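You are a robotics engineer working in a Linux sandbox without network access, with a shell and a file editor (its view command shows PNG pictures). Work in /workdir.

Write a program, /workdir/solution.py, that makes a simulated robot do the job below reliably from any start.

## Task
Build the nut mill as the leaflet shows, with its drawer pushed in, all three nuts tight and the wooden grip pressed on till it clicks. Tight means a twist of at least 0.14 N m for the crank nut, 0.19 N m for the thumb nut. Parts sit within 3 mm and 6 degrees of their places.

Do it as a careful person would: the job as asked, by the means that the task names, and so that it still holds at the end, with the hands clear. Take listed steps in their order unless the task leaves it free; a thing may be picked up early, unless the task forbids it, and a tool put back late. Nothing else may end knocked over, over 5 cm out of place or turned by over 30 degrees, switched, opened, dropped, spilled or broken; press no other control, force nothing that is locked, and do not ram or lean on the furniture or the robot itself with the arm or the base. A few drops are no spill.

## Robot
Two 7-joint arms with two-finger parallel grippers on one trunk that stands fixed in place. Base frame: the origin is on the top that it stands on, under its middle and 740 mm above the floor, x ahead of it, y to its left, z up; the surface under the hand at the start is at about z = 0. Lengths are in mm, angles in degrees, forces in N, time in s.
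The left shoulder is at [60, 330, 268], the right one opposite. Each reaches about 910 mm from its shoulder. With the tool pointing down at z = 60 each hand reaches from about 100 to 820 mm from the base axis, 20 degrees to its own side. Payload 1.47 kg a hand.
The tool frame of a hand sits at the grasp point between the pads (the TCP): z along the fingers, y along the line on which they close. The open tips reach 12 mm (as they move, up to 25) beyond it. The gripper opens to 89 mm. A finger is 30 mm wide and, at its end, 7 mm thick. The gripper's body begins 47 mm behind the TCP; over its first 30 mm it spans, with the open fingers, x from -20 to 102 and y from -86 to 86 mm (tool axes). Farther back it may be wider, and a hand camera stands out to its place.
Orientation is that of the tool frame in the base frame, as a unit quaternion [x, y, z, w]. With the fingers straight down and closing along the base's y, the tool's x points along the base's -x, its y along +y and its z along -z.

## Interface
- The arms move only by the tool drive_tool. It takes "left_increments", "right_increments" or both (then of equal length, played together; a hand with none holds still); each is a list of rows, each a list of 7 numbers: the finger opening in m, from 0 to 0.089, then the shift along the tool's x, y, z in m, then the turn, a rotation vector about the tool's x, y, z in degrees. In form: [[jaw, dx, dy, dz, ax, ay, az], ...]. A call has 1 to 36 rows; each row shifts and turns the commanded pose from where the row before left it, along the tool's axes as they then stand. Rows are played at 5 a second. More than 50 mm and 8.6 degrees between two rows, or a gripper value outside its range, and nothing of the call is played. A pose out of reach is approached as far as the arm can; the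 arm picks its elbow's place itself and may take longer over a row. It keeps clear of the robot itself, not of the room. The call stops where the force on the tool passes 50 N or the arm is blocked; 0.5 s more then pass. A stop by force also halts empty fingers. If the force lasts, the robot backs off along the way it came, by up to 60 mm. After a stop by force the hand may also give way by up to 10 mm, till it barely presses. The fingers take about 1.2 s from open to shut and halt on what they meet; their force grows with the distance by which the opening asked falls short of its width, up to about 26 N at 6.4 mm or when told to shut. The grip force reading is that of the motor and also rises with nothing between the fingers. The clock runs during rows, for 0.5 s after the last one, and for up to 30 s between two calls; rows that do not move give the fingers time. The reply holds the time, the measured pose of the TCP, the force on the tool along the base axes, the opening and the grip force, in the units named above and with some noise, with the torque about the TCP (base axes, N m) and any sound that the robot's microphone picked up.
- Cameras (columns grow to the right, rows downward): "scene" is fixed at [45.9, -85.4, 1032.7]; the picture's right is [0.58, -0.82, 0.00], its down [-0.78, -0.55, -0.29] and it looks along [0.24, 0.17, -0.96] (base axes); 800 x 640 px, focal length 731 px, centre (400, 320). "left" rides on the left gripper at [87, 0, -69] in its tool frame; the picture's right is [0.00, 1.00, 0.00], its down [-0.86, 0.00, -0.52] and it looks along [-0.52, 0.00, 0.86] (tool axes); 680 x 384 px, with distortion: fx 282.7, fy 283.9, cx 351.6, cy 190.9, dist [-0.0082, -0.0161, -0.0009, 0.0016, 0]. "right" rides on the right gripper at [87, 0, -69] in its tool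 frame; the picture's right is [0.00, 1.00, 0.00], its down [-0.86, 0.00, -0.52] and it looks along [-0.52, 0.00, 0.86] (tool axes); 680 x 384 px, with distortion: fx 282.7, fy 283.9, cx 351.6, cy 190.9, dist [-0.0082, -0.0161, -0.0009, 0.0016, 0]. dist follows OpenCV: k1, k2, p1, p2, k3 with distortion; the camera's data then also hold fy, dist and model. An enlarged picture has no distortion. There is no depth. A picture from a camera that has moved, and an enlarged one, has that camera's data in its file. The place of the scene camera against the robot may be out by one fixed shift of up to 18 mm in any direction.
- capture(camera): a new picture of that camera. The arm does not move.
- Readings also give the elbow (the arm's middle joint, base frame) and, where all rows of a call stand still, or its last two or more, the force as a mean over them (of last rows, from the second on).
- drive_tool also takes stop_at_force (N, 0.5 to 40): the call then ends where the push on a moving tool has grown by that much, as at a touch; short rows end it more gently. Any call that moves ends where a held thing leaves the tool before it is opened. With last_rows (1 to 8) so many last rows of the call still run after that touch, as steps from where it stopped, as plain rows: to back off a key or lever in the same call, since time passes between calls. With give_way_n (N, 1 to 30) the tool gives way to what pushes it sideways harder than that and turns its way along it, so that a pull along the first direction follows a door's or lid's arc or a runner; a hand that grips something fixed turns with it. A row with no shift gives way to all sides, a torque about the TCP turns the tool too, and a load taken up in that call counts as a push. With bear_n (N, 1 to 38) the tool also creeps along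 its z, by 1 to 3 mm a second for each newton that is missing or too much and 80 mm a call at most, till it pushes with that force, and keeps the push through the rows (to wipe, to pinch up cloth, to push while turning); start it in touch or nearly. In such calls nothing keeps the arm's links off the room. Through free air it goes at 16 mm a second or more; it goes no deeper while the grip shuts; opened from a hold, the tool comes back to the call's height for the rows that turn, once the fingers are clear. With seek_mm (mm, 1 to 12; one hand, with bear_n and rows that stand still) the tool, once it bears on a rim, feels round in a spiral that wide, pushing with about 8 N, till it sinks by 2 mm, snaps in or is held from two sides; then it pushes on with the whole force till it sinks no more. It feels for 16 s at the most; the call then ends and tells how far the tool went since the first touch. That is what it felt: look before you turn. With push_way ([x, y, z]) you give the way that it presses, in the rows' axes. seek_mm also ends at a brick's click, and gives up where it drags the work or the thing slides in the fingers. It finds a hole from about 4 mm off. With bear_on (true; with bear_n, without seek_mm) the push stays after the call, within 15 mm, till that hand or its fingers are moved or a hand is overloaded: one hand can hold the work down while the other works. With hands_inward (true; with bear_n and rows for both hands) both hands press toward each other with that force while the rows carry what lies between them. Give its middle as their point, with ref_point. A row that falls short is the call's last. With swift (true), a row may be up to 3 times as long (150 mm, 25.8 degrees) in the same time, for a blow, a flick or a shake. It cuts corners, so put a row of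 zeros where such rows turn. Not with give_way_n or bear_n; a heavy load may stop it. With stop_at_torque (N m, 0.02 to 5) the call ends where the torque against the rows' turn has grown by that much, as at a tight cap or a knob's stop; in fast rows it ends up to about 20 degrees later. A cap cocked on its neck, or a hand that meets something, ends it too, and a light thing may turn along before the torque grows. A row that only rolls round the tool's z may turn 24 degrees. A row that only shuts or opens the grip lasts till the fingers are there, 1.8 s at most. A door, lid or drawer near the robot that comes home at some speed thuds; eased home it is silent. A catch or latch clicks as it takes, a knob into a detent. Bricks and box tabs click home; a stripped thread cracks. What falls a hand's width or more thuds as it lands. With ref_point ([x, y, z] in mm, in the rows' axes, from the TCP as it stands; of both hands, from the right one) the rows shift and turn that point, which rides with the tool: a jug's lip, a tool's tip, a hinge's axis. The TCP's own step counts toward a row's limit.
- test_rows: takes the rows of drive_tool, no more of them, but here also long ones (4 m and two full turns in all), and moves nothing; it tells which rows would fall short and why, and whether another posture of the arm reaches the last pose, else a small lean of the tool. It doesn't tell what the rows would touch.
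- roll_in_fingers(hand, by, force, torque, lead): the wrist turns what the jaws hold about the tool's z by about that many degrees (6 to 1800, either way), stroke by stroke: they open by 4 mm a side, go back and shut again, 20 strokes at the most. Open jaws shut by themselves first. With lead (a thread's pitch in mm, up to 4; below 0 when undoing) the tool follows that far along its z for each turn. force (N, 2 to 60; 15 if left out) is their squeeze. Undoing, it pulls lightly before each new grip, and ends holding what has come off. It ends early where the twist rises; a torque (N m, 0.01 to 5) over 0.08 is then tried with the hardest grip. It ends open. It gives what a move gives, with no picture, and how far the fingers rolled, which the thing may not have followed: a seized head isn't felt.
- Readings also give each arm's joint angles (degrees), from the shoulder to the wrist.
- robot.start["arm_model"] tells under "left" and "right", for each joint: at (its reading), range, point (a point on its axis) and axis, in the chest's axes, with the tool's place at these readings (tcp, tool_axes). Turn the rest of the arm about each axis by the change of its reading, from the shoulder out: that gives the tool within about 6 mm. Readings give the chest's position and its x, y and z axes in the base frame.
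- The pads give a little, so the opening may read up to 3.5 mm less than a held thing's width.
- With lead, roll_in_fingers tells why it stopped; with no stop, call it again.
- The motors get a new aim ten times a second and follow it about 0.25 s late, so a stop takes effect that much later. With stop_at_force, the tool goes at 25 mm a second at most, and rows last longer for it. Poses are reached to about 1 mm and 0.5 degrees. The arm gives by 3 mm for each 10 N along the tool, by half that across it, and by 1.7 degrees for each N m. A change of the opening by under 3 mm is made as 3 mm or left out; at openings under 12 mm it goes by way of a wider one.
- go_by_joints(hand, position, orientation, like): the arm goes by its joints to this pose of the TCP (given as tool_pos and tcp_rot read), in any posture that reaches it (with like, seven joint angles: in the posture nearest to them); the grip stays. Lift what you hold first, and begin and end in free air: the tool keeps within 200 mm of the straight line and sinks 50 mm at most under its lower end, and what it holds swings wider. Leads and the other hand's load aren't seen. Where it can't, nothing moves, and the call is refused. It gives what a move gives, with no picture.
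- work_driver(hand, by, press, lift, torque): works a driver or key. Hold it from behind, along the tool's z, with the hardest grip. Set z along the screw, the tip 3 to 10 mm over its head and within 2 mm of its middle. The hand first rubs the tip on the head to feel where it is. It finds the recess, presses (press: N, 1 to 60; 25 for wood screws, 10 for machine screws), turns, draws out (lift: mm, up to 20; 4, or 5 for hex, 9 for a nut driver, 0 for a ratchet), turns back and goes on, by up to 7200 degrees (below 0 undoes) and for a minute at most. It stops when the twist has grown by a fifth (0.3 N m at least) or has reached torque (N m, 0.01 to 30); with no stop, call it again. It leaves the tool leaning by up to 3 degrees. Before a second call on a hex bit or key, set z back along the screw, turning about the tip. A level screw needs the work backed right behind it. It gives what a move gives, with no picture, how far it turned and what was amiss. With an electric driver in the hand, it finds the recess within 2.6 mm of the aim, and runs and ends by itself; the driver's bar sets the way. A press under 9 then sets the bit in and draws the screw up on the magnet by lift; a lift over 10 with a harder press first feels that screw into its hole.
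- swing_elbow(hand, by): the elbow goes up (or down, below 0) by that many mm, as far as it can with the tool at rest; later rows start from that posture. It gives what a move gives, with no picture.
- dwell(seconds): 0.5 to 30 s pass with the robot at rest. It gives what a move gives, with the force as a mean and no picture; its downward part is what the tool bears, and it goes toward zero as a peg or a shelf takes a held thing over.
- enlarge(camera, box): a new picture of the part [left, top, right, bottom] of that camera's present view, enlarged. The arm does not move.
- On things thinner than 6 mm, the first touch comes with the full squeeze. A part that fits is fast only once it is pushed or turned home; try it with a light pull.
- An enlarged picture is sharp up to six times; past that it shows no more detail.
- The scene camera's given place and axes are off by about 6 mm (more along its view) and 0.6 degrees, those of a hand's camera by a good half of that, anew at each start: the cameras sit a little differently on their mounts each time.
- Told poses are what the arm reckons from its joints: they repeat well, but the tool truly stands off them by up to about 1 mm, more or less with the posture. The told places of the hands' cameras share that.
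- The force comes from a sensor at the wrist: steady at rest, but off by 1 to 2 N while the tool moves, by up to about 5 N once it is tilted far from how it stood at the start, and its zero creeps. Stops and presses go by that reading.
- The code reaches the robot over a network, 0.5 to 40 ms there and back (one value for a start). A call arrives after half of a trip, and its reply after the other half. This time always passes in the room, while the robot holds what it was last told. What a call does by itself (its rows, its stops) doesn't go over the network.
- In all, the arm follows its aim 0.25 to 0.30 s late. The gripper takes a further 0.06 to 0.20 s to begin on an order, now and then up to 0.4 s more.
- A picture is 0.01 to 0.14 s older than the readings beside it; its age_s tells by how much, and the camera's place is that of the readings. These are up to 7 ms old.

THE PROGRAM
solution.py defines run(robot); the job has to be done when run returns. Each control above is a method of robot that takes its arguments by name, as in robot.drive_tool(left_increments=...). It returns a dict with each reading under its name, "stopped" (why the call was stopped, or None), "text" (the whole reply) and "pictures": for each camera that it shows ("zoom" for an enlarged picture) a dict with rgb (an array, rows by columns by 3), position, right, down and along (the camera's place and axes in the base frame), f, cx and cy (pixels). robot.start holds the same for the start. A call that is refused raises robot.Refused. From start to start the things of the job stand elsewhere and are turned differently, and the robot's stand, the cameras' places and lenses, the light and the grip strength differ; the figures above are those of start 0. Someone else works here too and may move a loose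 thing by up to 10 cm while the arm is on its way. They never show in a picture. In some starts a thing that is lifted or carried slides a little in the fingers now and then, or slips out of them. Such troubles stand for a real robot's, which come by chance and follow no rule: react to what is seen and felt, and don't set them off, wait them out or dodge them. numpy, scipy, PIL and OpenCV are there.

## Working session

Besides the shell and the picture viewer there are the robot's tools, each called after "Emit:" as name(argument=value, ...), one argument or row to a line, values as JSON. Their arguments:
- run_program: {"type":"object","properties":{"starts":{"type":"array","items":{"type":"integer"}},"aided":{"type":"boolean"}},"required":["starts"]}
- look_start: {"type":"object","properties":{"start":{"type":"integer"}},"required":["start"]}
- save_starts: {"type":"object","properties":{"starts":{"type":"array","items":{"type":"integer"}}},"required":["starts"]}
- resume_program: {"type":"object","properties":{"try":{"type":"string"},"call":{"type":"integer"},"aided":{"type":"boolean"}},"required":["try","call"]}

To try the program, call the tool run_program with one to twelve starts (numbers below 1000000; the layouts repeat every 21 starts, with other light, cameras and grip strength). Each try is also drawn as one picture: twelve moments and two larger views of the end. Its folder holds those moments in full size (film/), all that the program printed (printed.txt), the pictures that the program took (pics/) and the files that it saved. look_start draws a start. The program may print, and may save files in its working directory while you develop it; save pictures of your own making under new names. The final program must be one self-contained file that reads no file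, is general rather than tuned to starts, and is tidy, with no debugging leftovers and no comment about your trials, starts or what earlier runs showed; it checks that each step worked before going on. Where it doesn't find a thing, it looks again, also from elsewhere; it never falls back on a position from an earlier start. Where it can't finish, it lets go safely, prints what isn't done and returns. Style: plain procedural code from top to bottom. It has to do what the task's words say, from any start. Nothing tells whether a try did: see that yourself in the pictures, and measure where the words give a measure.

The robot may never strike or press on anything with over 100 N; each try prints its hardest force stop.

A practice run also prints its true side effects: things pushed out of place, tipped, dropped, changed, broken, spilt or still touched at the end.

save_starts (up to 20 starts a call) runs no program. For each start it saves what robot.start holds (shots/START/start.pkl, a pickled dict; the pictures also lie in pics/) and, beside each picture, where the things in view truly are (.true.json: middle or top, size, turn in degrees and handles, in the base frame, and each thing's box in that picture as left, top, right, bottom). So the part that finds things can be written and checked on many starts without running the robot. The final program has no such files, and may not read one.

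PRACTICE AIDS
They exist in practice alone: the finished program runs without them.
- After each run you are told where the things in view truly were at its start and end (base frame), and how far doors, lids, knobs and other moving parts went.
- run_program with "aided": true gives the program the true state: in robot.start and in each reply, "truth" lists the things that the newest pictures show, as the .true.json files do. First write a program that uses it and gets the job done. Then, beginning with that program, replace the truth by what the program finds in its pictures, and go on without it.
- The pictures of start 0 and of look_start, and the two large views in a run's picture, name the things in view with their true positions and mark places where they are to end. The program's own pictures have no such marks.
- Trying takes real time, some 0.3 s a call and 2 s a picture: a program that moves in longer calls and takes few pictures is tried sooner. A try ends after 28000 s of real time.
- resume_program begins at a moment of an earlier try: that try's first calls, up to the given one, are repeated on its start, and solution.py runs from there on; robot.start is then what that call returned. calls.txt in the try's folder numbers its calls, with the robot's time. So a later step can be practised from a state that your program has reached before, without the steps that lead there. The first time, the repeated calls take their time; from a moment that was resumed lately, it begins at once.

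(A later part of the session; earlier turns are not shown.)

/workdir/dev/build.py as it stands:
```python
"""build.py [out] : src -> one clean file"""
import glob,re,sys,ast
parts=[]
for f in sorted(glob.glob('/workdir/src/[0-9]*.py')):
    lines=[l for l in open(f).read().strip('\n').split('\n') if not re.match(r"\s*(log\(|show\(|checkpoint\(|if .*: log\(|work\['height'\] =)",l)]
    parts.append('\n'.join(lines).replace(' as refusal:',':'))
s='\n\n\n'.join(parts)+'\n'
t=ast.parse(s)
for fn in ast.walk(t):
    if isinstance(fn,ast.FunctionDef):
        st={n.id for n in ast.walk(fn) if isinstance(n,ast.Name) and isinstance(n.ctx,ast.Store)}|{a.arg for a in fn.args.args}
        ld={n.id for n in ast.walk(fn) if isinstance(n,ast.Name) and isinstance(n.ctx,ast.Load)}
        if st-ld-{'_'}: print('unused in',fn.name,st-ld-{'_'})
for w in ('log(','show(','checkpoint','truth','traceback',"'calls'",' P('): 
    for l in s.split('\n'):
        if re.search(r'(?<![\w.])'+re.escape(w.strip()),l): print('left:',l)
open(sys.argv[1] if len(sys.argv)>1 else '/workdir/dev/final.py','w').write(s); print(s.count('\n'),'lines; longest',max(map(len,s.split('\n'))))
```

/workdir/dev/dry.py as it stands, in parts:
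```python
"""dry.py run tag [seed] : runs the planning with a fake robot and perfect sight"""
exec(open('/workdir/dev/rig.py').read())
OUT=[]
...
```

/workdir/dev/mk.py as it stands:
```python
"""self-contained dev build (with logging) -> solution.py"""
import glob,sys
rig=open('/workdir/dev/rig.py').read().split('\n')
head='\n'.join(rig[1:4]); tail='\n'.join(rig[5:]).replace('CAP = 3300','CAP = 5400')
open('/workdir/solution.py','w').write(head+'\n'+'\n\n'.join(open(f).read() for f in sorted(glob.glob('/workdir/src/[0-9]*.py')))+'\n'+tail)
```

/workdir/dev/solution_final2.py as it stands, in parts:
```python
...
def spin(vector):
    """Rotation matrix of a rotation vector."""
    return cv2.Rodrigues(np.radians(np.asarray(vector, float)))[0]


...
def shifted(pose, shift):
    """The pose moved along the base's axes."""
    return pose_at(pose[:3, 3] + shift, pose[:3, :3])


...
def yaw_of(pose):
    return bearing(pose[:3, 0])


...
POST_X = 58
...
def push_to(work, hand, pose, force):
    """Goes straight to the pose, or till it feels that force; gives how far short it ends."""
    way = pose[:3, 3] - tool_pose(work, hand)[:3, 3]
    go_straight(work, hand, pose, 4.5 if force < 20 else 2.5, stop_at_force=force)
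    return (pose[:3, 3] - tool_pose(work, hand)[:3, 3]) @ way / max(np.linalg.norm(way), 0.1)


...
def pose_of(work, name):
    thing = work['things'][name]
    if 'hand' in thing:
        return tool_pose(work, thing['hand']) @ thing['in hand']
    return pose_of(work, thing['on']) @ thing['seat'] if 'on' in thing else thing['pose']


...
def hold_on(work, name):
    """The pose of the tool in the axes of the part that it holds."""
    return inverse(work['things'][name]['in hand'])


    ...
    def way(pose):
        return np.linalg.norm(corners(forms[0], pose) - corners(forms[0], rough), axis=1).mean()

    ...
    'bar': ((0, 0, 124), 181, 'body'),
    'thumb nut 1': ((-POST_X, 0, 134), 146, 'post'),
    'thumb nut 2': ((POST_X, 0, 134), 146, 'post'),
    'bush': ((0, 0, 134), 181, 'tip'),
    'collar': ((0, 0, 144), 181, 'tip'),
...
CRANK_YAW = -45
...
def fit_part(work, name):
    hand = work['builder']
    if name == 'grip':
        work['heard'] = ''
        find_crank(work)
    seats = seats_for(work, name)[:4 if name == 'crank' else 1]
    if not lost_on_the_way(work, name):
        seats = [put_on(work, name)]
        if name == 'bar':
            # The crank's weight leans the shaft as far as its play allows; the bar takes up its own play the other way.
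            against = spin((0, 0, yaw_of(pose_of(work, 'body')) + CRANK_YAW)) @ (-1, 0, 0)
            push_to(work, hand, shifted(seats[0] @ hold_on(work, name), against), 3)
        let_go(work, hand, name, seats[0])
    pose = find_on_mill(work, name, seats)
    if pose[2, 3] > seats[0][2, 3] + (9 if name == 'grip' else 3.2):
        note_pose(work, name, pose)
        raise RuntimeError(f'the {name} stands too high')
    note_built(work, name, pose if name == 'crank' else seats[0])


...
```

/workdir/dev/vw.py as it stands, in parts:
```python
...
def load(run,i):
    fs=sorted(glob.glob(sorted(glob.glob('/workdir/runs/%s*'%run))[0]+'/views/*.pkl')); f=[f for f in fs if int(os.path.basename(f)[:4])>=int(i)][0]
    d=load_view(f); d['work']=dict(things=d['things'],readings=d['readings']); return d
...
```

```bash
cd /workdir; for r in runs/057_* runs/054_*; do echo "== $r"; grep -E "^   crank \[|pinched|turned |pressed|seated crank nut|down grip" $r/log.txt | sed -E 's/^#[0-9]+ //; s/^   crank \[[^]]*\]/C/; s/(pinched|pressed).*/\1/; s/(turned -?[0-9]+).*/\1/; s/(down grip).*/\1/; s/   seated crank nut.*/NUT/' | tr -s ' ' | tr '\n' '|' | cut -c1-700; echo; done 2>/dev/null | head -60; python - <<'E'
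import json,glob
f=sorted(glob.glob('/workdir/shots/0/pics/*.true.json'))[0]
d=json.load(open(f)); print(json.dumps(d)[:1500])
E
```

```text
== runs/057_start170
set down grip|C y-120.0 t6.1 off [-1. 1. -0.] 0.53|NUT|C y-122.4 t0.1 off [-0.1 0.9 0. ] 0.66|down grip|C y-123.7 t0.0 off [ 0.9 0.1 -0. ] 0.53|pinched|C y-123.6 t0.1 off [0.9 0.1 0. ] 0.56|

== runs/057_start172
C y-143.6 t6.0 off [-0.1 -1.9 -0. ] 0.50|NUT|C y-144.3 t0.1 off [ 0.2 -1. -0.1] 0.75|set down grip|down grip|C y-144.5 t0.2 off [ 1.1 -0.1 0. ] 0.77|pinched|C y-144.6 t0.1 off [-0. -1. 0.1] 0.82|turned -117|C y105.8 t0.1 off [ 2.1 0. -0. ] 0.46|turned -10|C y97.9 t6.0 off [ 2.1 1. -0. ] 0.41|turned 6|C y102.0 t6.0 off [ 2.2 -1. -0. ] 0.53|turned -4|C y97.8 t0.2 off [ 2. 1. -0.] 0.69|turned 3|C y100.2 t0.2 off [ 2.1 0. -0. ] 0.68|

== runs/057_start173
C y-134.0 t0.1 off [-1. 0.1 0. ] 0.58|NUT|C y-135.8 t0.0 off [ 0.8 -0.7 -0. ] 0.65|set down grip|down grip|C y-135.5 t0.1 off [ 1. -0.7 -0. ] 0.70|pinched|C y-134.3 t0.3 off [ 1.1 1. -0. ] 0.71|turned -108|C y124.1 t6.1 off [ 1. 2. -0.] 0.29|turned -8|C y118.0 t0.1 off [ 1.3 2.2 -0. ] 0.48|turned 5|C y122.2 t0.1 off [ 1.2 2.2 -0. ] 0.70|turned -3|C y121.9 t6.0 off [ 2.2 1.2 -0. ] 0.49|

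== runs/057_start174
C y-109.8 t6.1 off [-1. 0.9 -0. ] 0.33|NUT|C y-114.2 t0.3 off [ 1. -1.2 0.1] 0.40|turned 60|C y-53.9 t0.1 off [ 1.2 -1. -0. ] 0.72|NUT|C y-57.9 t0.2 off [ 1.8 -1.3 0. ] 0.71|down grip|C y-59.8 t6.0 off [ 0.9 -0.1 0. ] 0.63|pinched|C y-59.8 t6.0 off [ 0.9 -0.1 0. ] 0.63|turned -79|C y-131.5 t0.0 off [-1. -0.9 0. ] 0.32|turned -10|C y-141.7 t0.1 off [-0.1 -0. 0. ] 0.41|turned 7|C y-137.8 t0.1 off [-1. -2. -0.] 0.37|

== runs/057_start175
C y-91.6 t6.0 off [-0.2 -0. 0. ] 0.42|NUT|C y-94.2 t0.3 off [ 0. -0.1 0.1] 0.42|down grip|C y-93.5 t0.1 off [-1.1 -0. 0.1] 0.55|pinched|C y-93.5 t0.1 off [-1.2 -0.1 0. ] 0.55|turned -128|C y146.3 t5.9 off [-0.9 2.1 0. ] 0.35|turned -9|C y140.2 t6.0 off [-0. 1.9 0. ] 0.29|turned 5|C y142.1 t0.1 off [ 0.1 0.1 -0. ] 0.58|

== runs/057_start176
C y-73.9 t6.0 off [-0.8 -0. -0. ] 0.57|turned -20|C y-91.6 t6.1 off [-2.2 1. 0. ] 0.37|NUT|C y-93.8 t0.0 off [ 1.1 1. -0. ] 0.40|down grip|C y-96.3 t5.9 off [2. 1. 0.] 0.54|turned 160|C y64.3 t0.1 off [ 1.1 -2.1 -0. ] 0.46|pinched|C y64.2 t0.3 off [ 2.3 0.8 -0. ] 0.65|turned -131|C y-67.0 t6.0 off [ 1.2 0.1 -0. ] 0.44|turned 3|C y-63.5 t6.0 off [1.2 0.1 0. ] 0.49|

== runs/057_start178
C y-99.9 t6.0 off [ 1. 0.1 -0. ] 0.36|NUT|C y-100.1 t0.1 off [ 0. -0.2 0.1] 0.55|down grip|C y-101.6 t5.9 off [1. 1. 0.] 0.52|pinched|C y-101.6 t6.0 off [0.9 1. 0. ] 0.53|turned -28|C y-123.7 t5.9 off [-1. 0. 0.] 0.37|turned -6|C y-127.9 t0.2 off [-1. -1. -0.] 0.62|

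== runs/057_start179

== runs/057_start180
C y-109.7 t6.0 off [0.9 0. 0. ] 0.44|NUT|C y-111.6 t0.3 off [0.8 1.1 0. ] 0.59|down grip|C y-111.7 t0.1 off [0.7 2.1 0. ] 0.54|pinched|C y-111.5 t0.0 off [0.7 2. 0. ] 0.56|turned -110|C y142.1 t0.0 off [ 1.1 2. -0. ] 0.26|turned -6|C y138.2 t0.0 off [ 2. 1. -0.] 0.35|

== runs/057_start181
C y-152.1 t6.0 off [-1.9 -1. 0. ] 0.47|NUT|C y-152.3 t0.3 off [-0.8 -0.1 -0.1] 0.59|down grip|C y-152.1 t0.1 off [-0.1 -0.1 0. ] 0.60|pinched|C y-151.8 t0.1 off [-0.9 -0.1 -0. ] 0.60|turned -91|C y121.7 t0.1 off [0.9 2. 0. ] 0.45|turned -4|C y119.7 t0.2 off [ 0.2 2.1 -0. ] 0.56|

== runs/057_start186
C y-113.6 t6.0 off [-1.4 -0.9 0.1] 0.46|turned 40|C y-73.6 t6.0 off [ 0.2 -1.9 -0. ] 0.44|NUT|C y-76.1 t6.0 off [ 0.1 -1. 0. ] 0.53|down grip|C y-75.4 t6.0 off [-0.7 0.1 -0. ] 0.43|turned 140|C y61.8 t0.0 off [-1.2 2.1 0. ] 0.35|pinched|C y61.6 t0.1 off [-1.3 2.3 0.1] 0.53|turned 54|C y116.6 t0.2 off [-1.1 2. -0. ] 0.44|turned -3|C y115.5 t0.1 off [-0.2 2. 0. ] 0.48|

== runs/054_start147
C y-111.9 t0.1 off [-1. -2. -0.] 0.63|NUT|C y-115.9 t5.9 off [-0.9 -1.1 0. ] 0.48|set down grip|down grip|C y-116.1 t6.0 off [-0.7 -0.1 -0.1] 0.59|turned -180|C y63.8 t6.0 off [ 1.2 1.9 -0. ] 0.35|pinched|C y63.8 t6.0 off [1. 2.1 0. ] 0.52|turned -119|C y-54.6 t6.0 off [ 0.1 -1. 0. ] 0.52|

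== runs/054_start148
C y-73.7 t0.1 off [1. 2.1 0. ] 0.52|turned -40|C y-109.8 t6.0 off [-0. 2. 0.] 0.38|NUT|C y-112.1 t0.2 off [ 0.9 -0.1 0.1] 0.57|down grip|C y-112.1 t0.1 off [0.9 0.1 0. ] 0.65|turned 160|C y48.1 t6.0 off [-0.9 -0.1 -0. ] 0.40|pinched|C y47.9 t6.0 off [ 1.2 1.8 -0. ] 0.59|turned 177|C y-138.1 t0.1 off [ 0.1 -0. -0. ] 0.43|turned 4|C y-136.7 t0.1 off [ 1. 0. -0.] 0.56|

== runs/054_start149
set down grip| test_rows: left hand would fall short: row 1 (row 1: the arm would meet the robot's body; short by 38.0 mm and 0.0 degrees; no clear posture reaches the last pose from here; it does with the tool turned by [-5.0| test_rows: right hand would fall short: row 1 (row 1: the arm would meet the robot's body; short by 38.0 mm and 0.0 degrees; no clear posture reaches the last pose from here; it does with the tool turned by [-5.| test_rows: left hand would fall short: row 1 (row 1: the arm would meet the robot's body; short by 39.0 mm and 0.0 degrees; no clear posture reaches the last pose from here; it does with the tool turned by [-1.0| test_rows: right hand would fall short: row 1 

== runs/054_start150
C y-151.8 t6.1 off [-1.1 -2.2 0. ] 0.61|NUT|C y-153.4 t0.1 off [ 0.7 -1.7 0. ] 0.64|set down grip|C y-152.3 t0.1 off [1.1 0.9 0. ] 0.63|down grip|C y-152.1 t0.3 off [-0.1 -0.2 -0. ] 0.73|pinched|C y-152.3 t0.2 off [ 0.1 -0. -0. ] 0.70|turned 102|C y-57.8 t6.0 off [2.1 0. 0. ] 0.28|turned 6|C y-52.3 t0.1 off [ 2.2 1.1 -0. ] 0.59|

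== runs/054_start156
C y-128.0 t6.0 off [-1. -1. -0.] 0.51|NUT|C y-130.0 t0.3 off [-0. 0.8 0. ] 0.55|down grip|C y-130.5 t0.2 off [ 0.9 1. -0. ] 0.59|pinched|C y-130.3 t0.3 off [ 1.1 1.9 -0. ] 0.62|

== runs/054_start158
 test_rows: right hand would fall short: row 1 (row 1: the arm would meet the robot's body; short by 38.0 mm and 0.0 degrees; no clear posture reaches the last pose from here; it does with the tool turned by [5.0| test_rows: left hand would fall short: row 1 (row 1: the arm would meet the robot's body; short by 39.0 mm and 0.0 degrees; no clear posture reaches the last pose from here; it does with the tool turned by [13.0| test_rows: left hand would fall short: row 1 (row 1: the arm would meet the robot's body; short by 40.0 mm and 0.0 degrees; no clear posture reaches the last pose from here; it does with the tool turned by [10.0| test_rows: right hand would fall short: row 1 (row 1: the ar

== runs/054_start161
C y-132.3 t6.0 off [-1.8 -1.1 -0. ] 0.50|C y-133.7 t6.2 off [ 1.1 0.1 -0.1] 0.60|turned 40|C y-96.5 t5.9 off [1. 0.9 0. ] 0.42|NUT|C y-98.5 t0.2 off [ 0.9 -0.2 0.1] 0.48|set down grip|down grip|C y-98.3 t0.1 off [0.8 1. 0. ] 0.45|pinched|C y-98.0 t0.1 off [0.9 0.9 0. ] 0.48|turned -135|C y136.1 t6.0 off [ 0. 2.1 -0. ] 0.22|turned -8|C y129.5 t0.1 off [ 0. 2. -0.] 0.55|

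== runs/054_start162
C y-134.0 t6.1 off [-1. -1.1 0. ] 0.63|NUT|C y-135.6 t0.2 off [ 0.9 -0.7 -0.1] 0.72|set down grip|down grip|C y-134.0 t0.2 off [ 0.3 -0.1 -0. ] 0.74|pinched|C y-143.9 t0.1 off [1.9 0.8 0. ] 0.56|turned 4|C y-140.2 t0.2 off [ 0.7 -0.1 0.1] 0.73|

== runs/054_start163
 test_rows: left hand would fall short: row 1 (row 1: the arm would meet the robot's body; short by 40.0 mm and 0.0 degrees; no clear posture reaches the last pose from here; it does with the tool turned by [-1.0|C y-89.9 t6.0 off [-0.8 -1.9 -0.1] 0.50|NUT|C y-92.0 t0.4 off [-0.2 0. 0. ] 0.70|down grip|down grip|down grip|down grip|down grip|set down grip|down grip|C y-93.5 t6.0 off [-1.1 1. 0. ] 0.55|pinched|C y-93.7 t6.0 off [-1.1 1. 0. ] 0.52|turned 177|C y78.2 t6.0 off [-0.9 2. -0. ] 0.43|turned 3|C y78.0 t0.2 off [-0.9 2. 0. ] 0.78|turned 3|C y78.5 t0.2 off [-0.7 2. -0. ] 0.78|turned 3|C y78.5 t0.2 off [-0.8 2. -0. ] 0.79|turned 3|C y78.1 t0.2 off [-0.8 2. -0. ] 0.77|MISHAP the crank do

== runs/054_start164
{"time_s": 0.0, "things": [{"name": "mill body", "centre": [384.0, 38.0, 73.0], "size": [160.0, 130.0, 146.0], "yaw": 4.0, "tilt": 0, "foot_top_z": [0.0, 146.0], "box": [88, -8, 281, 187]}, {"name": "meal drawer", "centre": [465.0, 241.0, 19.0], "size": [55.0, 107.0, 38.0], "yaw": -169.0, "tilt": 0, "foot_top_z": [0.0, 38.0], "box": [337, 119, 427, 182]}, {"name": "burr ring", "centre": [161.0, 97.0, 12.0], "size": [48.0, 48.0, 24.0], "yaw": -43.0, "tilt": 0, "foot_top_z": [0.0, 24.0]}, {"name": "cone shaft", "centre": [509.0, -151.0, 73.0], "size": [29.0, 29.0, 124.0], "yaw": -93.0, "tilt": 0, "foot_top_z": [11.0, 135.0], "box": [18, 171, 109, 237]}, {"name": "brass hopper", "centre": [354.0, 307.0, 26.0], "size": [85.0, 85.0, 52.0], "yaw": -76.0, "tilt": 0, "foot_top_z": [0.0,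 52.0], "box": [417, 3, 507, 101]}, {"name": "bridge bar", "centre": [464.0, -149.0, 23.0], "size": [142.0, 24.0, 10.0], "yaw": -93.0, "tilt": 0, "foot_top_z": [18.0, 28.0], "box": [25, 137, 139, 164]}, {"name": "nylon bush", "centre": [268.0, -291.0, 5.0], "size": [24.0, 23.0, 10.0], "yaw": 171.0, "tilt": 0, "foot_top_z": [0.0, 10.0]}, {"name": "knurled collar", "centre": [505.0, 3.0, 8.0], "size": [28.0, 27.0, 15.0], "yaw": -168.0, "tilt": 0, "foot_top_z": [0.0, 15.0], "box": [196, 162, 221, 184]}, {"name": "crank arm", "centre": [166.0, -150.0, 16.0], "size": [97.0, 20.0, 32.0], "yaw": 95.0, "tilt": 0, "foot_top_z": [0.0, 32.0]}, {"name": "long spacer", "centre": [266.0, 409.0, 30.0], "size": [20.0,
```

```bash
cd /workdir; grep -n "thumb nut [12]" src/*; cat > dev/e93.py <<'E'
import sys; sys.path.insert(0,'/workdir/dev'); from ed import *
sub("""    'thumb nut 1': ((-POST_X, 0, 134), 146, 'post'),
    'thumb nut 2': ((POST_X, 0, 134), 146, 'post'),
""","""    'thumb nut 1': ((POST_X, 0, 134), 146, 'post'),
    'thumb nut 2': ((-POST_X, 0, 134), 146, 'post'),
""")
sub("""            # The crank's weight leans the shaft as far as its play allows; the bar takes up its own play the other way.
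            against = spin((0, 0, yaw_of(pose_of(work, 'body')) + CRANK_YAW)) @ (-1, 0, 0)
            push_to(work, hand, shifted(seats[0] @ hold_on(work, name), against), 3)
""","""            # The crank's weight leans the shaft as far as its play allows. The bar takes up its own play
            # the other way, which is also the way that the first thumb nut twists it.
            against = spin((0, 0, yaw_of(pose_of(work, 'body')) + CRANK_YAW)) @ (-2, 0, 0)
            push_to(work, hand, shifted(seats[0] @ hold_on(work, name), against), 5)
""")
E
python dev/e93.py; python dev/lint.py; grep -h -B1 "bar set" runs/057_*/log.txt | cut -c1-130; python dev/mk.py; timeout 120 python dev/dry.py 044_start84 fresh & timeout 120 python dev/dry.py 044_start99 fresh; wait; cp dev/solution_final2.py solution.py
```

```text
src/25_parts.py:7:PARTS = ('drawer', 'ring', 'shaft', 'hopper', 'spacer 1', 'spacer 2', 'bar', 'thumb nut 1', 'thumb nut 2',
src/80_steps.py:15:    'thumb nut 1': ((-POST_X, 0, 134), 146, 'post'),
src/80_steps.py:16:    'thumb nut 2': ((POST_X, 0, 134), 146, 'post'),
unused [] dups set() lines 2884
#659 down bar short 1.8 t792 [390.2 449.8 154.9] h103 F [-0.2, -0.3, -2.1] op 24.1 cpu212
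#660 bar set t793 [390.5 450.  153.9] h102 F [-0.5, -0.3, -2.1] op 24.1 cpu212
--
#456 down bar short 0.0 t541 [385.8 488.2 150.1] h-35 F [0.0, -0.4, 1.5] op 24.1 cpu106
#457 bar set t542 [385.7 487.4 150.3] h-35 F [-0.5, 1.9, 2.7] op 24.1 cpu106
--
#412 down bar short 0.1 t507 [418.1 492.7 150.1] h-16 F [0.3, 0.5, 2.8] op 24.1 cpu106
#413 bar set t508 [418.  492.5 150.1] h-16 F [0.8, 0.7, 4.6] op 24.1 cpu106
--
#467 down bar short -0.2 t555 [401.7 347.6 152.6] h88 F [-0.1, -0.7, 2.1] op 24.0 cpu122
#468 bar set t556 [401.8 347.6 152.6] h88 F [-0.6, -0.8, 2.8] op 24.0 cpu122
--
#1057 down bar short -0.0 t1202 [333.6 512.8 150.6] h5 F [-1.3, -2.2, 3.8] op 24.0 cpu224
#1058 bar set t1203 [334.  512.4 150.6] h5 F [-1.7, -0.4, 4.3] op 24.0 cpu224
--
#330 down bar short -0.1 t383 [347.9  57.9 150. ] h-20 F [-1.9, -1.6, 2.5] op 24.1 cpu91
#331 bar set t384 [346.2  58.5 149.9] h-20 F [0.9, -1.3, -1.6] op 24.1 cpu91
--
#427 down bar short 0.2 t527 [451.4 245.2 150.7] h-82 F [-0.9, 0.3, 2.4] op 23.9 cpu109
#428 bar set t528 [451.5 245.1 150.7] h-82 F [-0.7, 0.5, 2.3] op 23.9 cpu109
--
#627 down bar short -0.2 t684 [437.9 413.5 150.2] h5 F [-2.1, -0.4, 2.2] op 24.0 cpu174
#628 bar set t685 [437.9 413.3 150.3] h5 F [-1.8, 1.8, 2.5] op 24.0 cpu174
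--
#368 down bar short -0.2 t461 [459.5 309.1 150.2] h-15 F [-1.5, 1.0, 2.4] op 24.1 cpu94
#369 bar set t462 [459.4 308.7 150.3] h-15 F [-1.8, 3.1, 2.6] op 24.1 cpu94
--
#462 down bar short 0.1 t527 [234.4  46.1 151.3] h-21 F [-0.9, 0.6, 3.6] op 23.9 cpu136
#463 bar set t528 [234.6  46.  151.4] h-20 F [-0.1, 0.4, -1.9] op 23.9 cpu136
044_start99 OK missing [] sim 478 cpu 25 moved ['crank', 'grip'] drags 1 noroute 0 slow [] []
044_start84 OK missing [] sim 507 cpu 38 moved ['crank', 'grip'] drags 1 noroute 3 slow [] []
```

```bash
cd /workdir; python - <<'E'
import sys; sys.path.insert(0,'/workdir/dev'); from ed import *
sub("@ (-2, 0, 0)\n","@ (-2.5, 0, 0)\n")
sub("""The bar takes up its own play
            # the other way, which is also the way that the first thumb nut twists it.
""","""The bar takes up its own play
            # the other way, which is also the way that the first thumb nut tends to twist it.
""")
E
python dev/build.py /workdir/solution.py; python -m py_compile solution.py; diff dev/solution_final2.py solution.py; cp solution.py dev/solution_final3.py
```

```text
2870 lines; longest 149
2361,2362c2361,2362
<     'thumb nut 1': ((-POST_X, 0, 134), 146, 'post'),
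<     'thumb nut 2': ((POST_X, 0, 134), 146, 'post'),
---
>     'thumb nut 1': ((POST_X, 0, 134), 146, 'post'),
>     'thumb nut 2': ((-POST_X, 0, 134), 146, 'post'),
2638,2640c2638,2641
<             # The crank's weight leans the shaft as far as its play allows; the bar takes up its own play the other way.
<             against = spin((0, 0, yaw_of(pose_of(work, 'body')) + CRANK_YAW)) @ (-1, 0, 0)
<             push_to(work, hand, shifted(seats[0] @ hold_on(work, name), against), 3)
---
>             # The crank's weight leans the shaft as far as its play allows. The bar takes up its own play
>             # the other way, which is also the way that the first thumb nut tends to twist it.
>             against = spin((0, 0, yaw_of(pose_of(work, 'body')) + CRANK_YAW)) @ (-2.5, 0, 0)
>             push_to(work, hand, shifted(seats[0] @ hold_on(work, name), against), 5)
```

Emit:
run_program(
  starts=[231,232,234,235,236,237,238,239,242,244],
)

```text
start 231: the program ran to its end; ended at 1759 s after 1101 calls; force stops 0; side effects: none; picture: runs/060_start231/film.png
truly, at the start (base frame, mm): mill body middle [384.0, 38.0, 73.0], turned 4.0 degrees; meal drawer middle [465.0, 241.0, 19.0], turned -169.0 degrees; burr ring middle [161.0, 97.0, 12.0], turned -43.0 degrees; cone shaft middle [509.0, -151.0, 73.0], turned -93.0 degrees; brass hopper middle [354.0, 307.0, 26.0], turned -76.0 degrees; bridge bar middle [464.0, -149.0, 23.0], turned -93.0 degrees; nylon bush middle [268.0, -291.0, 5.0], turned 171.0 degrees; knurled collar middle [505.0, 3.0, 8.0], turned -168.0 degrees; crank arm middle [166.0, -150.0, 16.0], turned 95.0 degrees; long spacer middle [266.0, 409.0, 30.0], turned 86.0 degrees; long spacer middle [425.0, 140.0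, 30.0], turned 161.0 degrees; crank nut middle [255.0, 68.0, 9.0], turned -21.0 degrees; thumb nut middle [357.0, -156.0, 9.0], turned -173.0 degrees; thumb nut middle [299.0, 187.0, 9.0], turned 154.0 degrees; parts board middle [467.0, -149.0, 9.0], turned -93.0 degrees; leaflet middle [647.0, 60.0, 135.0], turned -90.0 degrees
truly, at the end (base frame, mm): mill body middle [351.0, 53.0, 73.0], turned -10.0 degrees; meal drawer middle [347.0, 33.0, 29.0], turned -10.0 degrees; burr ring middle [351.0, 53.0, 76.0], turned -38.0 degrees; cone shaft middle [351.0, 52.0, 119.0], turned 37.0 degrees; brass hopper middle [351.0, 52.0, 96.0], turned -176.0 degrees; bridge bar middle [351.0, 53.0, 129.0], turned -10.0 degrees; nylon bush middle [351.0, 53.0, 139.0], turned -45.0 degrees; knurled collar middle [351.0, 53.0, 151.0], turned -26.0 degrees; crank arm middle [374.0, 21.0, 174.0], turned -54.0 degrees; long spacer middle [408.0, 43.0, 94.0], turned 47.0 degrees; long spacer middle [294.0, 63.0, 94.0], turned -133.0 degrees; wooden grip middle [397.0, -11.0, 187.0], turned -43.0 degrees; crank nut middle [352.0, 52.0, 179.0], turned 3.0 degrees; thumb nut middle [408.0, 42.0, 143.0], turned -130.0 degrees; thumb nut middle [294.0, 63.0, 143.0], turned 91.0 degrees; kulfi mould middle [321.0, -530.0, 43.0], turned 90.0 degrees
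At 1038 s: the crank is not where it was.
At 1206 s: the crank stands too high.
The nut mill is built.

start 232: the program ran to its end; ended at 2370 s after 1457 calls; force stops 0; side effects: none; picture: runs/060_start232/film.png
truly, at the start (base frame, mm): mill body middle [400.0, 69.0, 73.0], turned -90.0 degrees; meal drawer middle [139.0, 16.0, 19.0], turned -121.0 degrees; burr ring middle [383.0, 413.0, 12.0], turned 6.0 degrees; cone shaft middle [416.0, -132.0, 73.0], turned -94.0 degrees; brass hopper middle [459.0, 239.0, 26.0], turned -153.0 degrees; bridge bar middle [371.0, -130.0, 23.0], turned -94.0 degrees; nylon bush middle [279.0, 97.0, 5.0], turned 134.0 degrees; knurled collar middle [296.0, 44.0, 8.0], turned -115.0 degrees; crank arm middle [569.0, -222.0, 19.0], turned 24.0 degrees; long spacer middle [475.0, -86.0, 30.0], turned -174.0 degrees; long spacer middle [478.0, 357.0, 30.0], turned -60.0 degrees; wooden grip middle [187.0, -75.0, 12.0], turned 176.0 degrees; crank nut middle [415.0, -257.0, 9.0], turned 102.0 degrees; thumb nut middle [514.0, 64.0, 9.0], turned -132.0 degrees; parts board middle [374.0, -130.0, 9.0], turned -94.0 degrees; kulfi mould middle [321.0, -374.0, 43.0], turned 90.0 degrees
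truly, at the end (base frame, mm): mill body middle [399.0, 69.0, 73.0], turned -90.0 degrees; meal drawer middle [379.0, 68.0, 29.0], turned -90.0 degrees; burr ring middle [400.0, 69.0, 76.0], turned -84.0 degrees; cone shaft middle [399.0, 69.0, 119.0], turned -149.0 degrees; brass hopper middle [401.0, 70.0, 96.0], turned -108.0 degrees; bridge bar middle [400.0, 69.0, 129.0], turned -90.0 degrees; nylon bush middle [399.0, 69.0, 139.0], turned 45.0 degrees; knurled collar middle [399.0, 69.0, 151.0], turned -157.0 degrees; crank arm middle [372.0, 42.0, 175.0], turned -134.0 degrees; long spacer middle [399.0, 11.0, 94.0], turned 147.0 degrees; long spacer middle [399.0, 127.0, 94.0], turned -163.0 degrees; wooden grip middle [345.0, 14.0, 189.0], turned -118.0 degrees; crank nut middle [399.0, 68.0, 179.0], turned 141.0 degrees; thumb nut middle [400.0, 11.0, 143.0], turned -157.0 degrees; thumb nut middle [399.0, 127.0, 143.0], turned 55.0 degrees; kulfi mould middle [321.0, -530.0, 43.0], turned 90.0 degrees
At 168 s: the thumb nut 2 is not where it was.
At 1156 s: no hand can take the crank.
At 1362 s: the crank nut has slipped out of the left hand.
At 1526 s: the crank nut is not to be seen.
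The nut mill is built.

start 234: the program ran to its end; ended at 1633 s after 945 calls; force stops 0; side effects: none; picture: runs/060_start234/film.png
truly, at the start (base frame, mm): mill body middle [557.0, 407.0, 73.0], turned -6.0 degrees; meal drawer middle [333.0, 84.0, 19.0], turned 48.0 degrees; burr ring middle [320.0, 245.0, 12.0], turned -84.0 degrees; cone shaft middle [479.0, -146.0, 73.0], turned -97.0 degrees; brass hopper middle [294.0, 378.0, 26.0], turned -115.0 degrees; bridge bar middle [435.0, -141.0, 23.0], turned -97.0 degrees; nylon bush middle [230.0, -32.0, 5.0], turned 20.0 degrees; knurled collar middle [264.0, -242.0, 8.0], turned 103.0 degrees; crank arm middle [205.0, -11.0, 16.0], turned 65.0 degrees; long spacer middle [451.0, 228.0, 30.0], turned 77.0 degrees; long spacer middle [401.0, 219.0, 30.0], turned 128.0 degrees; wooden grip middle [237.0, -128.0, 12.0], turned 144.0 degrees; crank nut middle [215.0, -185.0, 9.0], turned -98.0 degrees; thumb nut middle [431.0, 42.0, 9.0], turned -10.0 degrees; thumb nut middle [315.0, -79.0, 9.0], turned -117.0 degrees; parts board middle [437.0, -141.0, 9.0], turned -97.0 degrees
truly, at the end (base frame, mm): mill body middle [488.0, 363.0, 73.0], turned -5.0 degrees; meal drawer middle [486.0, 344.0, 29.0], turned -5.0 degrees; burr ring middle [488.0, 364.0, 76.0], turned 15.0 degrees; cone shaft middle [488.0, 363.0, 119.0], turned -60.0 degrees; brass hopper middle [488.0, 363.0, 96.0], turned 150.0 degrees; bridge bar middle [487.0, 364.0, 129.0], turned -5.0 degrees; knurled collar middle [488.0, 364.0, 151.0], turned 167.0 degrees; crank arm middle [512.0, 334.0, 175.0], turned -51.0 degrees; long spacer middle [546.0, 358.0, 94.0], turned 61.0 degrees; long spacer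 middle [430.0, 369.0, 94.0], turned 138.0 degrees; wooden grip middle [536.0, 303.0, 188.0], turned -141.0 degrees; crank nut middle [488.0, 363.0, 179.0], turned 113.0 degrees; thumb nut middle [430.0, 369.0, 143.0], turned 98.0 degrees; thumb nut middle [546.0, 358.0, 143.0], turned 7.0 degrees; kulfi mould middle [321.0, -530.0, 43.0], turned 90.0 degrees; kulfi mould middle [243.0, -530.0, 43.0], turned 90.0 degrees
At 308 s: the ring is not where it was.
The nut mill is built.

start 235: the program ran to its end; ended at 1808 s after 1119 calls; force stops 0; side effects: none; picture: runs/060_start235/film.png
truly, at the start (base frame, mm): mill body middle [454.0, 489.0, 73.0], turned 97.0 degrees; meal drawer middle [245.0, 628.0, 19.0], turned -90.0 degrees; burr ring middle [211.0, 397.0, 12.0], turned 32.0 degrees; cone shaft middle [507.0, 237.0, 73.0], turned -92.0 degrees; brass hopper middle [398.0, 712.0, 26.0], turned -176.0 degrees; bridge bar middle [462.0, 239.0, 23.0], turned -92.0 degrees; nylon bush middle [155.0, 270.0, 5.0], turned -21.0 degrees; knurled collar middle [258.0, 289.0, 8.0], turned 68.0 degrees; crank arm middle [535.0, 141.0, 22.0], turned -60.0 degrees; long spacer middle [249.0, 711.0, 30.0], turned -112.0 degrees; long spacer middle [513.0, 621.0, 30.0], turned 171.0 degrees; wooden grip middle [215.0, 107.0, 12.0], turned 97.0 degrees; crank nut middle [283.0, 338.0, 9.0], turned -24.0 degrees; thumb nut middle [207.0, 524.0, 9.0], turned -69.0 degrees; thumb nut middle [311.0, 478.0, 9.0], turned 18.0 degrees; kulfi mould middle [321.0, 26.0, 43.0], turned 90.0 degrees
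truly, at the end (base frame, mm): mill body middle [398.0, 431.0, 73.0], turned 150.0 degrees; meal drawer middle [407.0, 449.0, 29.0], turned 150.0 degrees; burr ring middle [399.0, 431.0, 76.0], turned -43.0 degrees; cone shaft middle [398.0, 432.0, 119.0], turned -164.0 degrees; brass hopper middle [399.0, 431.0, 96.0], turned 154.0 degrees; bridge bar middle [398.0, 430.0, 129.0], turned 150.0 degrees; nylon bush middle [398.0, 431.0, 139.0], turned -37.0 degrees; knurled collar middle [398.0, 431.0, 151.0], turned 168.0 degrees; crank arm middle [388.0, 469.0, 174.0], turned 106.0 degrees; long spacer middle [348.0, 459.0, 94.0], turned 154.0 degrees; long spacer middle [449.0, 403.0, 94.0], turned -7.0 degrees; wooden grip middle [378.0, 507.0, 186.0], turned -124.0 degrees; crank nut middle [398.0, 432.0, 179.0], turned -53.0 degrees; thumb nut middle [348.0, 460.0, 143.0], turned -30.0 degrees; thumb nut middle [449.0, 403.0, 143.0], turned -44.0 degrees; bamboo stick middle [428.0, -505.0, 74.0], turned 90.0 degrees
At 106 s: the thumb nut 2 is not where it was.
The nut mill is built.

start 236: the program ran to its end; ended at 1731 s after 1017 calls; force stops 0; side effects: none; picture: runs/060_start236/film.png
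truly, at the start (base frame, mm): mill body middle [443.0, 494.0, 73.0], turned 101.0 degrees; meal drawer middle [311.0, 735.0, 19.0], turned -74.0 degrees; burr ring middle [304.0, 592.0, 12.0], turned 175.0 degrees; cone shaft middle [464.0, 283.0, 73.0], turned -96.0 degrees; brass hopper middle [452.0, 742.0, 26.0], turned -64.0 degrees; bridge bar middle [419.0, 288.0, 23.0], turned -96.0 degrees; nylon bush middle [301.0, 511.0, 5.0], turned 166.0 degrees; knurled collar middle [234.0, 210.0, 8.0], turned 53.0 degrees; crank arm middle [192.0, 531.0, 16.0], turned 83.0 degrees; long spacer middle [426.0, 618.0, 30.0], turned -157.0 degrees; long spacer middle [415.0, 843.0, 30.0], turned 175.0 degrees; wooden grip middle [166.0, 424.0, 12.0], turned 136.0 degrees; crank nut middle [254.0, 271.0, 9.0], turned 140.0 degrees; thumb nut middle [279.0, 455.0, 9.0], turned 20.0 degrees; thumb nut middle [320.0, 247.0, 9.0], turned 79.0 degrees; kulfi mould middle [321.0, 26.0, 43.0], turned 90.0 degrees
truly, at the end (base frame, mm): mill body middle [414.0, 491.0, 73.0], turned 165.0 degrees; meal drawer middle [420.0, 509.0, 29.0], turned 165.0 degrees; burr ring middle [414.0, 491.0, 76.0], turned 130.0 degrees; cone shaft middle [414.0, 491.0, 119.0], turned -149.0 degrees; brass hopper middle [414.0, 492.0, 96.0], turned -94.0 degrees; bridge bar middle [414.0, 490.0, 129.0], turned -15.0 degrees; nylon bush middle [414.0, 491.0, 139.0], turned -28.0 degrees; knurled collar middle [414.0, 491.0, 151.0], turned 143.0 degrees; crank arm middle [394.0, 525.0, 174.0], turned 121.0 degrees; long spacer middle [358.0, 507.0, 94.0], turned 141.0 degrees; long spacer middle [470.0, 475.0, 94.0], turned -120.0 degrees; wooden grip middle [374.0, 559.0, 186.0], turned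 -101.0 degrees; crank nut middle [413.0, 492.0, 179.0], turned -179.0 degrees; thumb nut middle [470.0, 476.0, 143.0], turned 129.0 degrees; thumb nut middle [358.0, 506.0, 143.0], turned 160.0 degrees; bamboo stick middle [428.0, -505.0, 74.0], turned 90.0 degrees
The nut mill is built.

start 237: the program ran to its end; ended at 2034 s after 1309 calls; force stops 0; side effects: none; picture: runs/060_start237/film.png
truly, at the start (base frame, mm): mill body middle [402.0, 348.0, 73.0], turned -92.0 degrees; meal drawer middle [278.0, 593.0, 19.0], turned -152.0 degrees; burr ring middle [281.0, 364.0, 12.0], turned -156.0 degrees; cone shaft middle [477.0, 135.0, 73.0], turned -92.0 degrees; brass hopper middle [469.0, 620.0, 26.0], turned 144.0 degrees; bridge bar middle [432.0, 137.0, 23.0], turned -92.0 degrees; nylon bush middle [509.0, 318.0, 5.0], turned -42.0 degrees; knurled collar middle [636.0, 89.0, 8.0], turned 138.0 degrees; crank arm middle [264.0, 130.0, 16.0], turned -12.0 degrees; long spacer middle [217.0, 395.0, 30.0], turned 130.0 degrees; long spacer middle [328.0, 743.0, 30.0], turned 70.0 degrees; wooden grip middle [183.0, 37.0, 12.0], turned -168.0 degrees; crank nut middle [262.0, 299.0, 9.0], turned 23.0 degrees; thumb nut middle [165.0, 284.0, 9.0], turned -70.0 degrees; thumb nut middle [303.0, 209.0, 9.0], turned -35.0 degrees; kulfi mould middle [321.0, -74.0, 43.0], turned 90.0 degrees
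truly, at the end (base frame, mm): mill body middle [402.0, 348.0, 73.0], turned -92.0 degrees; meal drawer middle [382.0, 350.0, 29.0], turned -92.0 degrees; burr ring middle [403.0, 348.0, 76.0], turned -113.0 degrees; cone shaft middle [402.0, 348.0, 119.0], turned -54.0 degrees; brass hopper middle [404.0, 349.0, 96.0], turned 157.0 degrees; bridge bar middle [402.0, 349.0, 129.0], turned 87.0 degrees; knurled collar middle [402.0, 348.0, 151.0], turned -152.0 degrees; crank arm middle [374.0, 321.0, 175.0], turned -136.0 degrees; long spacer middle [405.0, 406.0, 94.0], turned 16.0 degrees; long spacer middle [399.0, 291.0, 94.0], turned 58.0 degrees; wooden grip middle [346.0, 294.0, 188.0], turned -75.0 degrees; crank nut middle [401.0, 347.0, 179.0], turned 37.0 degrees; thumb nut middle [400.0, 290.0, 143.0], turned -95.0 degrees; thumb nut middle [404.0, 406.0, 143.0], turned 21.0 degrees; bamboo stick middle [428.0, -605.0, 74.0], turned 90.0 degrees; bamboo stick middle [468.0, -605.0, 74.0], turned 90.0 degrees
At 151 s: the spacer 1 has slipped out of the left hand.
At 282 s: the crank nut is not where it was.
At 393 s: the bush has slipped out of the left hand.
The nut mill is built.

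start 238: the program ran to its end; ended at 1990 s after 1203 calls; force stops 0; side effects: none; picture: runs/060_start238/film.png
truly, at the start (base frame, mm): mill body middle [230.0, 472.0, 73.0], turned -158.0 degrees; meal drawer middle [567.0, 710.0, 19.0], turned 113.0 degrees; burr ring middle [408.0, 396.0, 12.0], turned 109.0 degrees; cone shaft middle [437.0, 193.0, 73.0], turned -88.0 degrees; brass hopper middle [180.0, 724.0, 26.0], turned 175.0 degrees; bridge bar middle [392.0, 192.0, 23.0], turned -88.0 degrees; nylon bush middle [257.0, 164.0, 5.0], turned 116.0 degrees; knurled collar middle [193.0, 162.0, 8.0], turned 128.0 degrees; crank arm middle [483.0, 111.0, 21.0], turned 145.0 degrees; long spacer middle [420.0, 737.0, 30.0], turned 121.0 degrees; long spacer middle [461.0, 546.0, 30.0], turned 148.0 degrees; wooden grip middle [270.0, 70.0, 20.0], turned 123.0 degrees; thumb nut middle [409.0, 503.0, 9.0], turned 55.0 degrees; thumb nut middle [271.0, 347.0, 9.0], turned -131.0 degrees; kulfi mould middle [271.0, -24.0, 43.0], turned 90.0 degrees; six-hole deck middle [418.0, -35.0, 11.0], turned -90.0 degrees
truly, at the end (base frame, mm): mill body middle [255.0, 536.0, 73.0], turned 166.0 degrees; meal drawer middle [260.0, 554.0, 29.0], turned 166.0 degrees; burr ring middle [256.0, 535.0, 76.0], turned 96.0 degrees; cone shaft middle [255.0, 536.0, 119.0], turned -58.0 degrees; brass hopper middle [256.0, 535.0, 96.0], turned 87.0 degrees; bridge bar middle [256.0, 535.0, 129.0], turned 166.0 degrees; nylon bush middle [255.0, 535.0, 139.0], turned 147.0 degrees; knurled collar middle [255.0, 535.0, 151.0], turned -95.0 degrees; crank arm middle [235.0, 569.0, 174.0], turned 122.0 degrees; long spacer middle [312.0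, 522.0, 94.0], turned 56.0 degrees; long spacer middle [199.0, 549.0, 94.0], turned -2.0 degrees; wooden grip middle [215.0, 602.0, 186.0], turned 129.0 degrees; crank nut middle [255.0, 536.0, 179.0], turned 83.0 degrees; thumb nut middle [311.0, 522.0, 143.0], turned 105.0 degrees; thumb nut middle [199.0, 549.0, 143.0], turned 8.0 degrees; bamboo stick middle [378.0, -555.0, 74.0], turned 90.0 degrees
At 170 s: the drawer is not where it was.
At 619 s: the bar has slipped out of the left hand.
The nut mill is built.

start 239: the program ran to its end; ended at 2442 s after 1533 calls; force stops 0; side effects: none; picture: runs/060_start239/film.png
truly, at the start (base frame, mm): mill body middle [346.0, 58.0, 73.0], turned -20.0 degrees; meal drawer middle [169.0, 98.0, 19.0], turned 7.0 degrees; burr ring middle [311.0, 396.0, 12.0], turned -158.0 degrees; cone shaft middle [463.0, -168.0, 73.0], turned -93.0 degrees; brass hopper middle [571.0, 375.0, 26.0], turned -37.0 degrees; bridge bar middle [418.0, -165.0, 23.0], turned -93.0 degrees; nylon bush middle [419.0, 219.0, 5.0], turned -148.0 degrees; knurled collar middle [206.0, -101.0, 8.0], turned -82.0 degrees; crank arm middle [477.0, 126.0, 16.0], turned -83.0 degrees; long spacer middle [318.0, 248.0, 30.0], turned 156.0 degrees; long spacer middle [431.0, 175.0, 30.0], turned -105.0 degrees; wooden grip middle [490.0, 8.0, 12.0], turned 127.0 degrees; crank nut middle [210.0, -21.0, 9.0], turned 159.0 degrees; thumb nut middle [319.0, -244.0, 9.0], turned -36.0 degrees; thumb nut middle [247.0, -202.0, 9.0], turned -21.0 degrees; parts board middle [421.0, -165.0, 9.0], turned -93.0 degrees
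truly, at the end (base frame, mm): mill body middle [346.0, 58.0, 73.0], turned -20.0 degrees; meal drawer middle [339.0, 39.0, 29.0], turned -20.0 degrees; burr ring middle [346.0, 57.0, 76.0], turned 137.0 degrees; cone shaft middle [346.0, 57.0, 119.0], turned -65.0 degrees; brass hopper middle [346.0, 56.0, 96.0], turned -107.0 degrees; bridge bar middle [346.0, 58.0, 129.0], turned -20.0 degrees; nylon bush middle [346.0, 57.0, 139.0], turned -156.0 degrees; knurled collar middle [346.0, 57.0, 151.0], turned -18.0 degrees; crank arm middle [363.0, 22.0, 174.0], turned -63.0 degrees; long spacer middle [292.0, 77.0, 94.0], turned 135.0 degrees; long spacer middle [400.0, 38.0, 94.0], turned 49.0 degrees; wooden grip middle [381.0, -13.0, 186.0], turned -119.0 degrees; crank nut middle [346.0, 56.0, 179.0], turned -40.0 degrees; thumb nut middle [401.0, 38.0, 143.0], turned -135.0 degrees; thumb nut middle [292.0, 78.0, 143.0], turned 70.0 degrees; kulfi mould middle [321.0, -530.0, 43.0], turned 90.0 degrees
At 252 s: the hopper has slipped out of the left hand.
At 528 s: the hopper has slipped out of the left hand.
At 744 s: the hopper has slipped out of the left hand.
At 1142 s: the thumb nut 1 has slipped out of the left hand.
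At 1242 s: the thumb nut 1 has slipped out of the left hand.
The nut mill is built.

start 242: the program ran to its end; ended at 1777 s after 1094 calls; force stops 0; side effects: none; picture: runs/060_start242/film.png
truly, at the start (base frame, mm): mill body middle [400.0, 72.0, 73.0], turned -109.0 degrees; meal drawer middle [287.0, -100.0, 19.0], turned -86.0 degrees; burr ring middle [95.0, 227.0, 12.0], turned -2.0 degrees; cone shaft middle [481.0, -166.0, 73.0], turned -84.0 degrees; brass hopper middle [490.0, 270.0, 26.0], turned 4.0 degrees; bridge bar middle [436.0, -171.0, 23.0], turned -84.0 degrees; nylon bush middle [283.0, 182.0, 5.0], turned -1.0 degrees; knurled collar middle [104.0, -255.0, 8.0], turned -91.0 degrees; crank arm middle [169.0, -257.0, 16.0], turned -106.0 degrees; long spacer middle [416.0, 225.0, 30.0], turned 175.0 degrees; long spacer middle [421.0, 389.0, 30.0], turned -123.0 degrees; wooden grip middle [286.0, -214.0, 12.0], turned 130.0 degrees; crank nut middle [148.0, -151.0, 9.0], turned 162.0 degrees; thumb nut middle [212.0, 258.0, 9.0], turned -155.0 degrees; thumb nut middle [564.0, -199.0, 9.0], turned -168.0 degrees; parts board middle [439.0, -171.0, 9.0], turned -84.0 degrees
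truly, at the end (base frame, mm): mill body middle [400.0, 72.0, 73.0], turned -109.0 degrees; meal drawer middle [380.0, 79.0, 29.0], turned -109.0 degrees; burr ring middle [400.0, 72.0, 76.0], turned 9.0 degrees; cone shaft middle [399.0, 72.0, 119.0], turned -78.0 degrees; brass hopper middle [400.0, 73.0, 96.0], turned -72.0 degrees; bridge bar middle [400.0, 73.0, 129.0], turned 70.0 degrees; nylon bush middle [399.0, 72.0, 139.0], turned -67.0 degrees; knurled collar middle [399.0, 72.0, 151.0], turned -54.0 degrees; crank arm middle [365.0, 55.0, 175.0], turned -154.0 degrees; long spacer middle [380.0, 17.0, 94.0], turned 100.0 degrees; long spacer middle [418.0, 127.0, 94.0], turned -78.0 degrees; wooden grip middle [331.0, 38.0, 189.0], turned -166.0 degrees; crank nut middle [399.0, 72.0, 179.0], turned 27.0 degrees; thumb nut middle [380.0, 17.0, 143.0], turned -180.0 degrees; thumb nut middle [419.0, 127.0, 143.0], turned -136.0 degrees; kulfi mould middle [321.0, -530.0, 43.0], turned 90.0 degrees
At 1126 s: the crank has slipped out of the left hand.
The nut mill is built.

start 244: the program ran to its end; ended at 1719 s after 994 calls; force stops 0; side effects: none; picture: runs/060_start244/film.png
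truly, at the start (base frame, mm): mill body middle [482.0, 381.0, 73.0], turned -179.0 degrees; meal drawer middle [198.0, 109.0, 19.0], turned -149.0 degrees; burr ring middle [394.0, -1.0, 12.0], turned -9.0 degrees; cone shaft middle [490.0, -143.0, 73.0], turned -72.0 degrees; brass hopper middle [316.0, 379.0, 26.0], turned -10.0 degrees; bridge bar middle [448.0, -157.0, 23.0], turned -72.0 degrees; nylon bush middle [123.0, -135.0, 5.0], turned 2.0 degrees; knurled collar middle [306.0, -30.0, 8.0], turned 19.0 degrees; crank arm middle [187.0, -50.0, 16.0], turned 178.0 degrees; long spacer middle [505.0, 25.0, 30.0], turned 133.0 degrees; long spacer middle [429.0, 90.0, 30.0], turned -126.0 degrees; wooden grip middle [236.0, -120.0, 12.0], turned 86.0 degrees; crank nut middle [199.0, -284.0, 9.0], turned 89.0 degrees; thumb nut middle [477.0, 107.0, 9.0], turned 115.0 degrees; thumb nut middle [207.0, -225.0, 9.0], turned 137.0 degrees; parts board middle [451.0, -156.0, 9.0], turned -72.0 degrees
truly, at the end (base frame, mm): mill body middle [485.0, 299.0, 73.0], turned -140.0 degrees; meal drawer middle [472.0, 314.0, 29.0], turned -140.0 degrees; burr ring middle [485.0, 300.0, 76.0], turned 62.0 degrees; cone shaft middle [484.0, 299.0, 119.0], turned -96.0 degrees; brass hopper middle [486.0, 300.0, 96.0], turned -31.0 degrees; bridge bar middle [485.0, 299.0, 129.0], turned -140.0 degrees; knurled collar middle [484.0, 300.0, 151.0], turned 63.0 degrees; crank arm middle [446.0, 302.0, 175.0], turned 176.0 degrees; long spacer middle [529.0, 337.0, 94.0], turned -128.0 degrees; long spacer middle [441.0, 262.0, 94.0], turned -59.0 degrees; wooden grip middle [407.0, 305.0, 187.0], turned 161.0 degrees; crank nut middle [483.0, 299.0, 179.0],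 turned -11.0 degrees; thumb nut middle [529.0, 337.0, 143.0], turned -154.0 degrees; thumb nut middle [440.0, 262.0, 143.0], turned -79.0 degrees; kulfi mould middle [321.0, -530.0, 43.0], turned 90.0 degrees; kulfi mould middle [243.0, -530.0, 43.0], turned 90.0 degrees
The nut mill is built.
```

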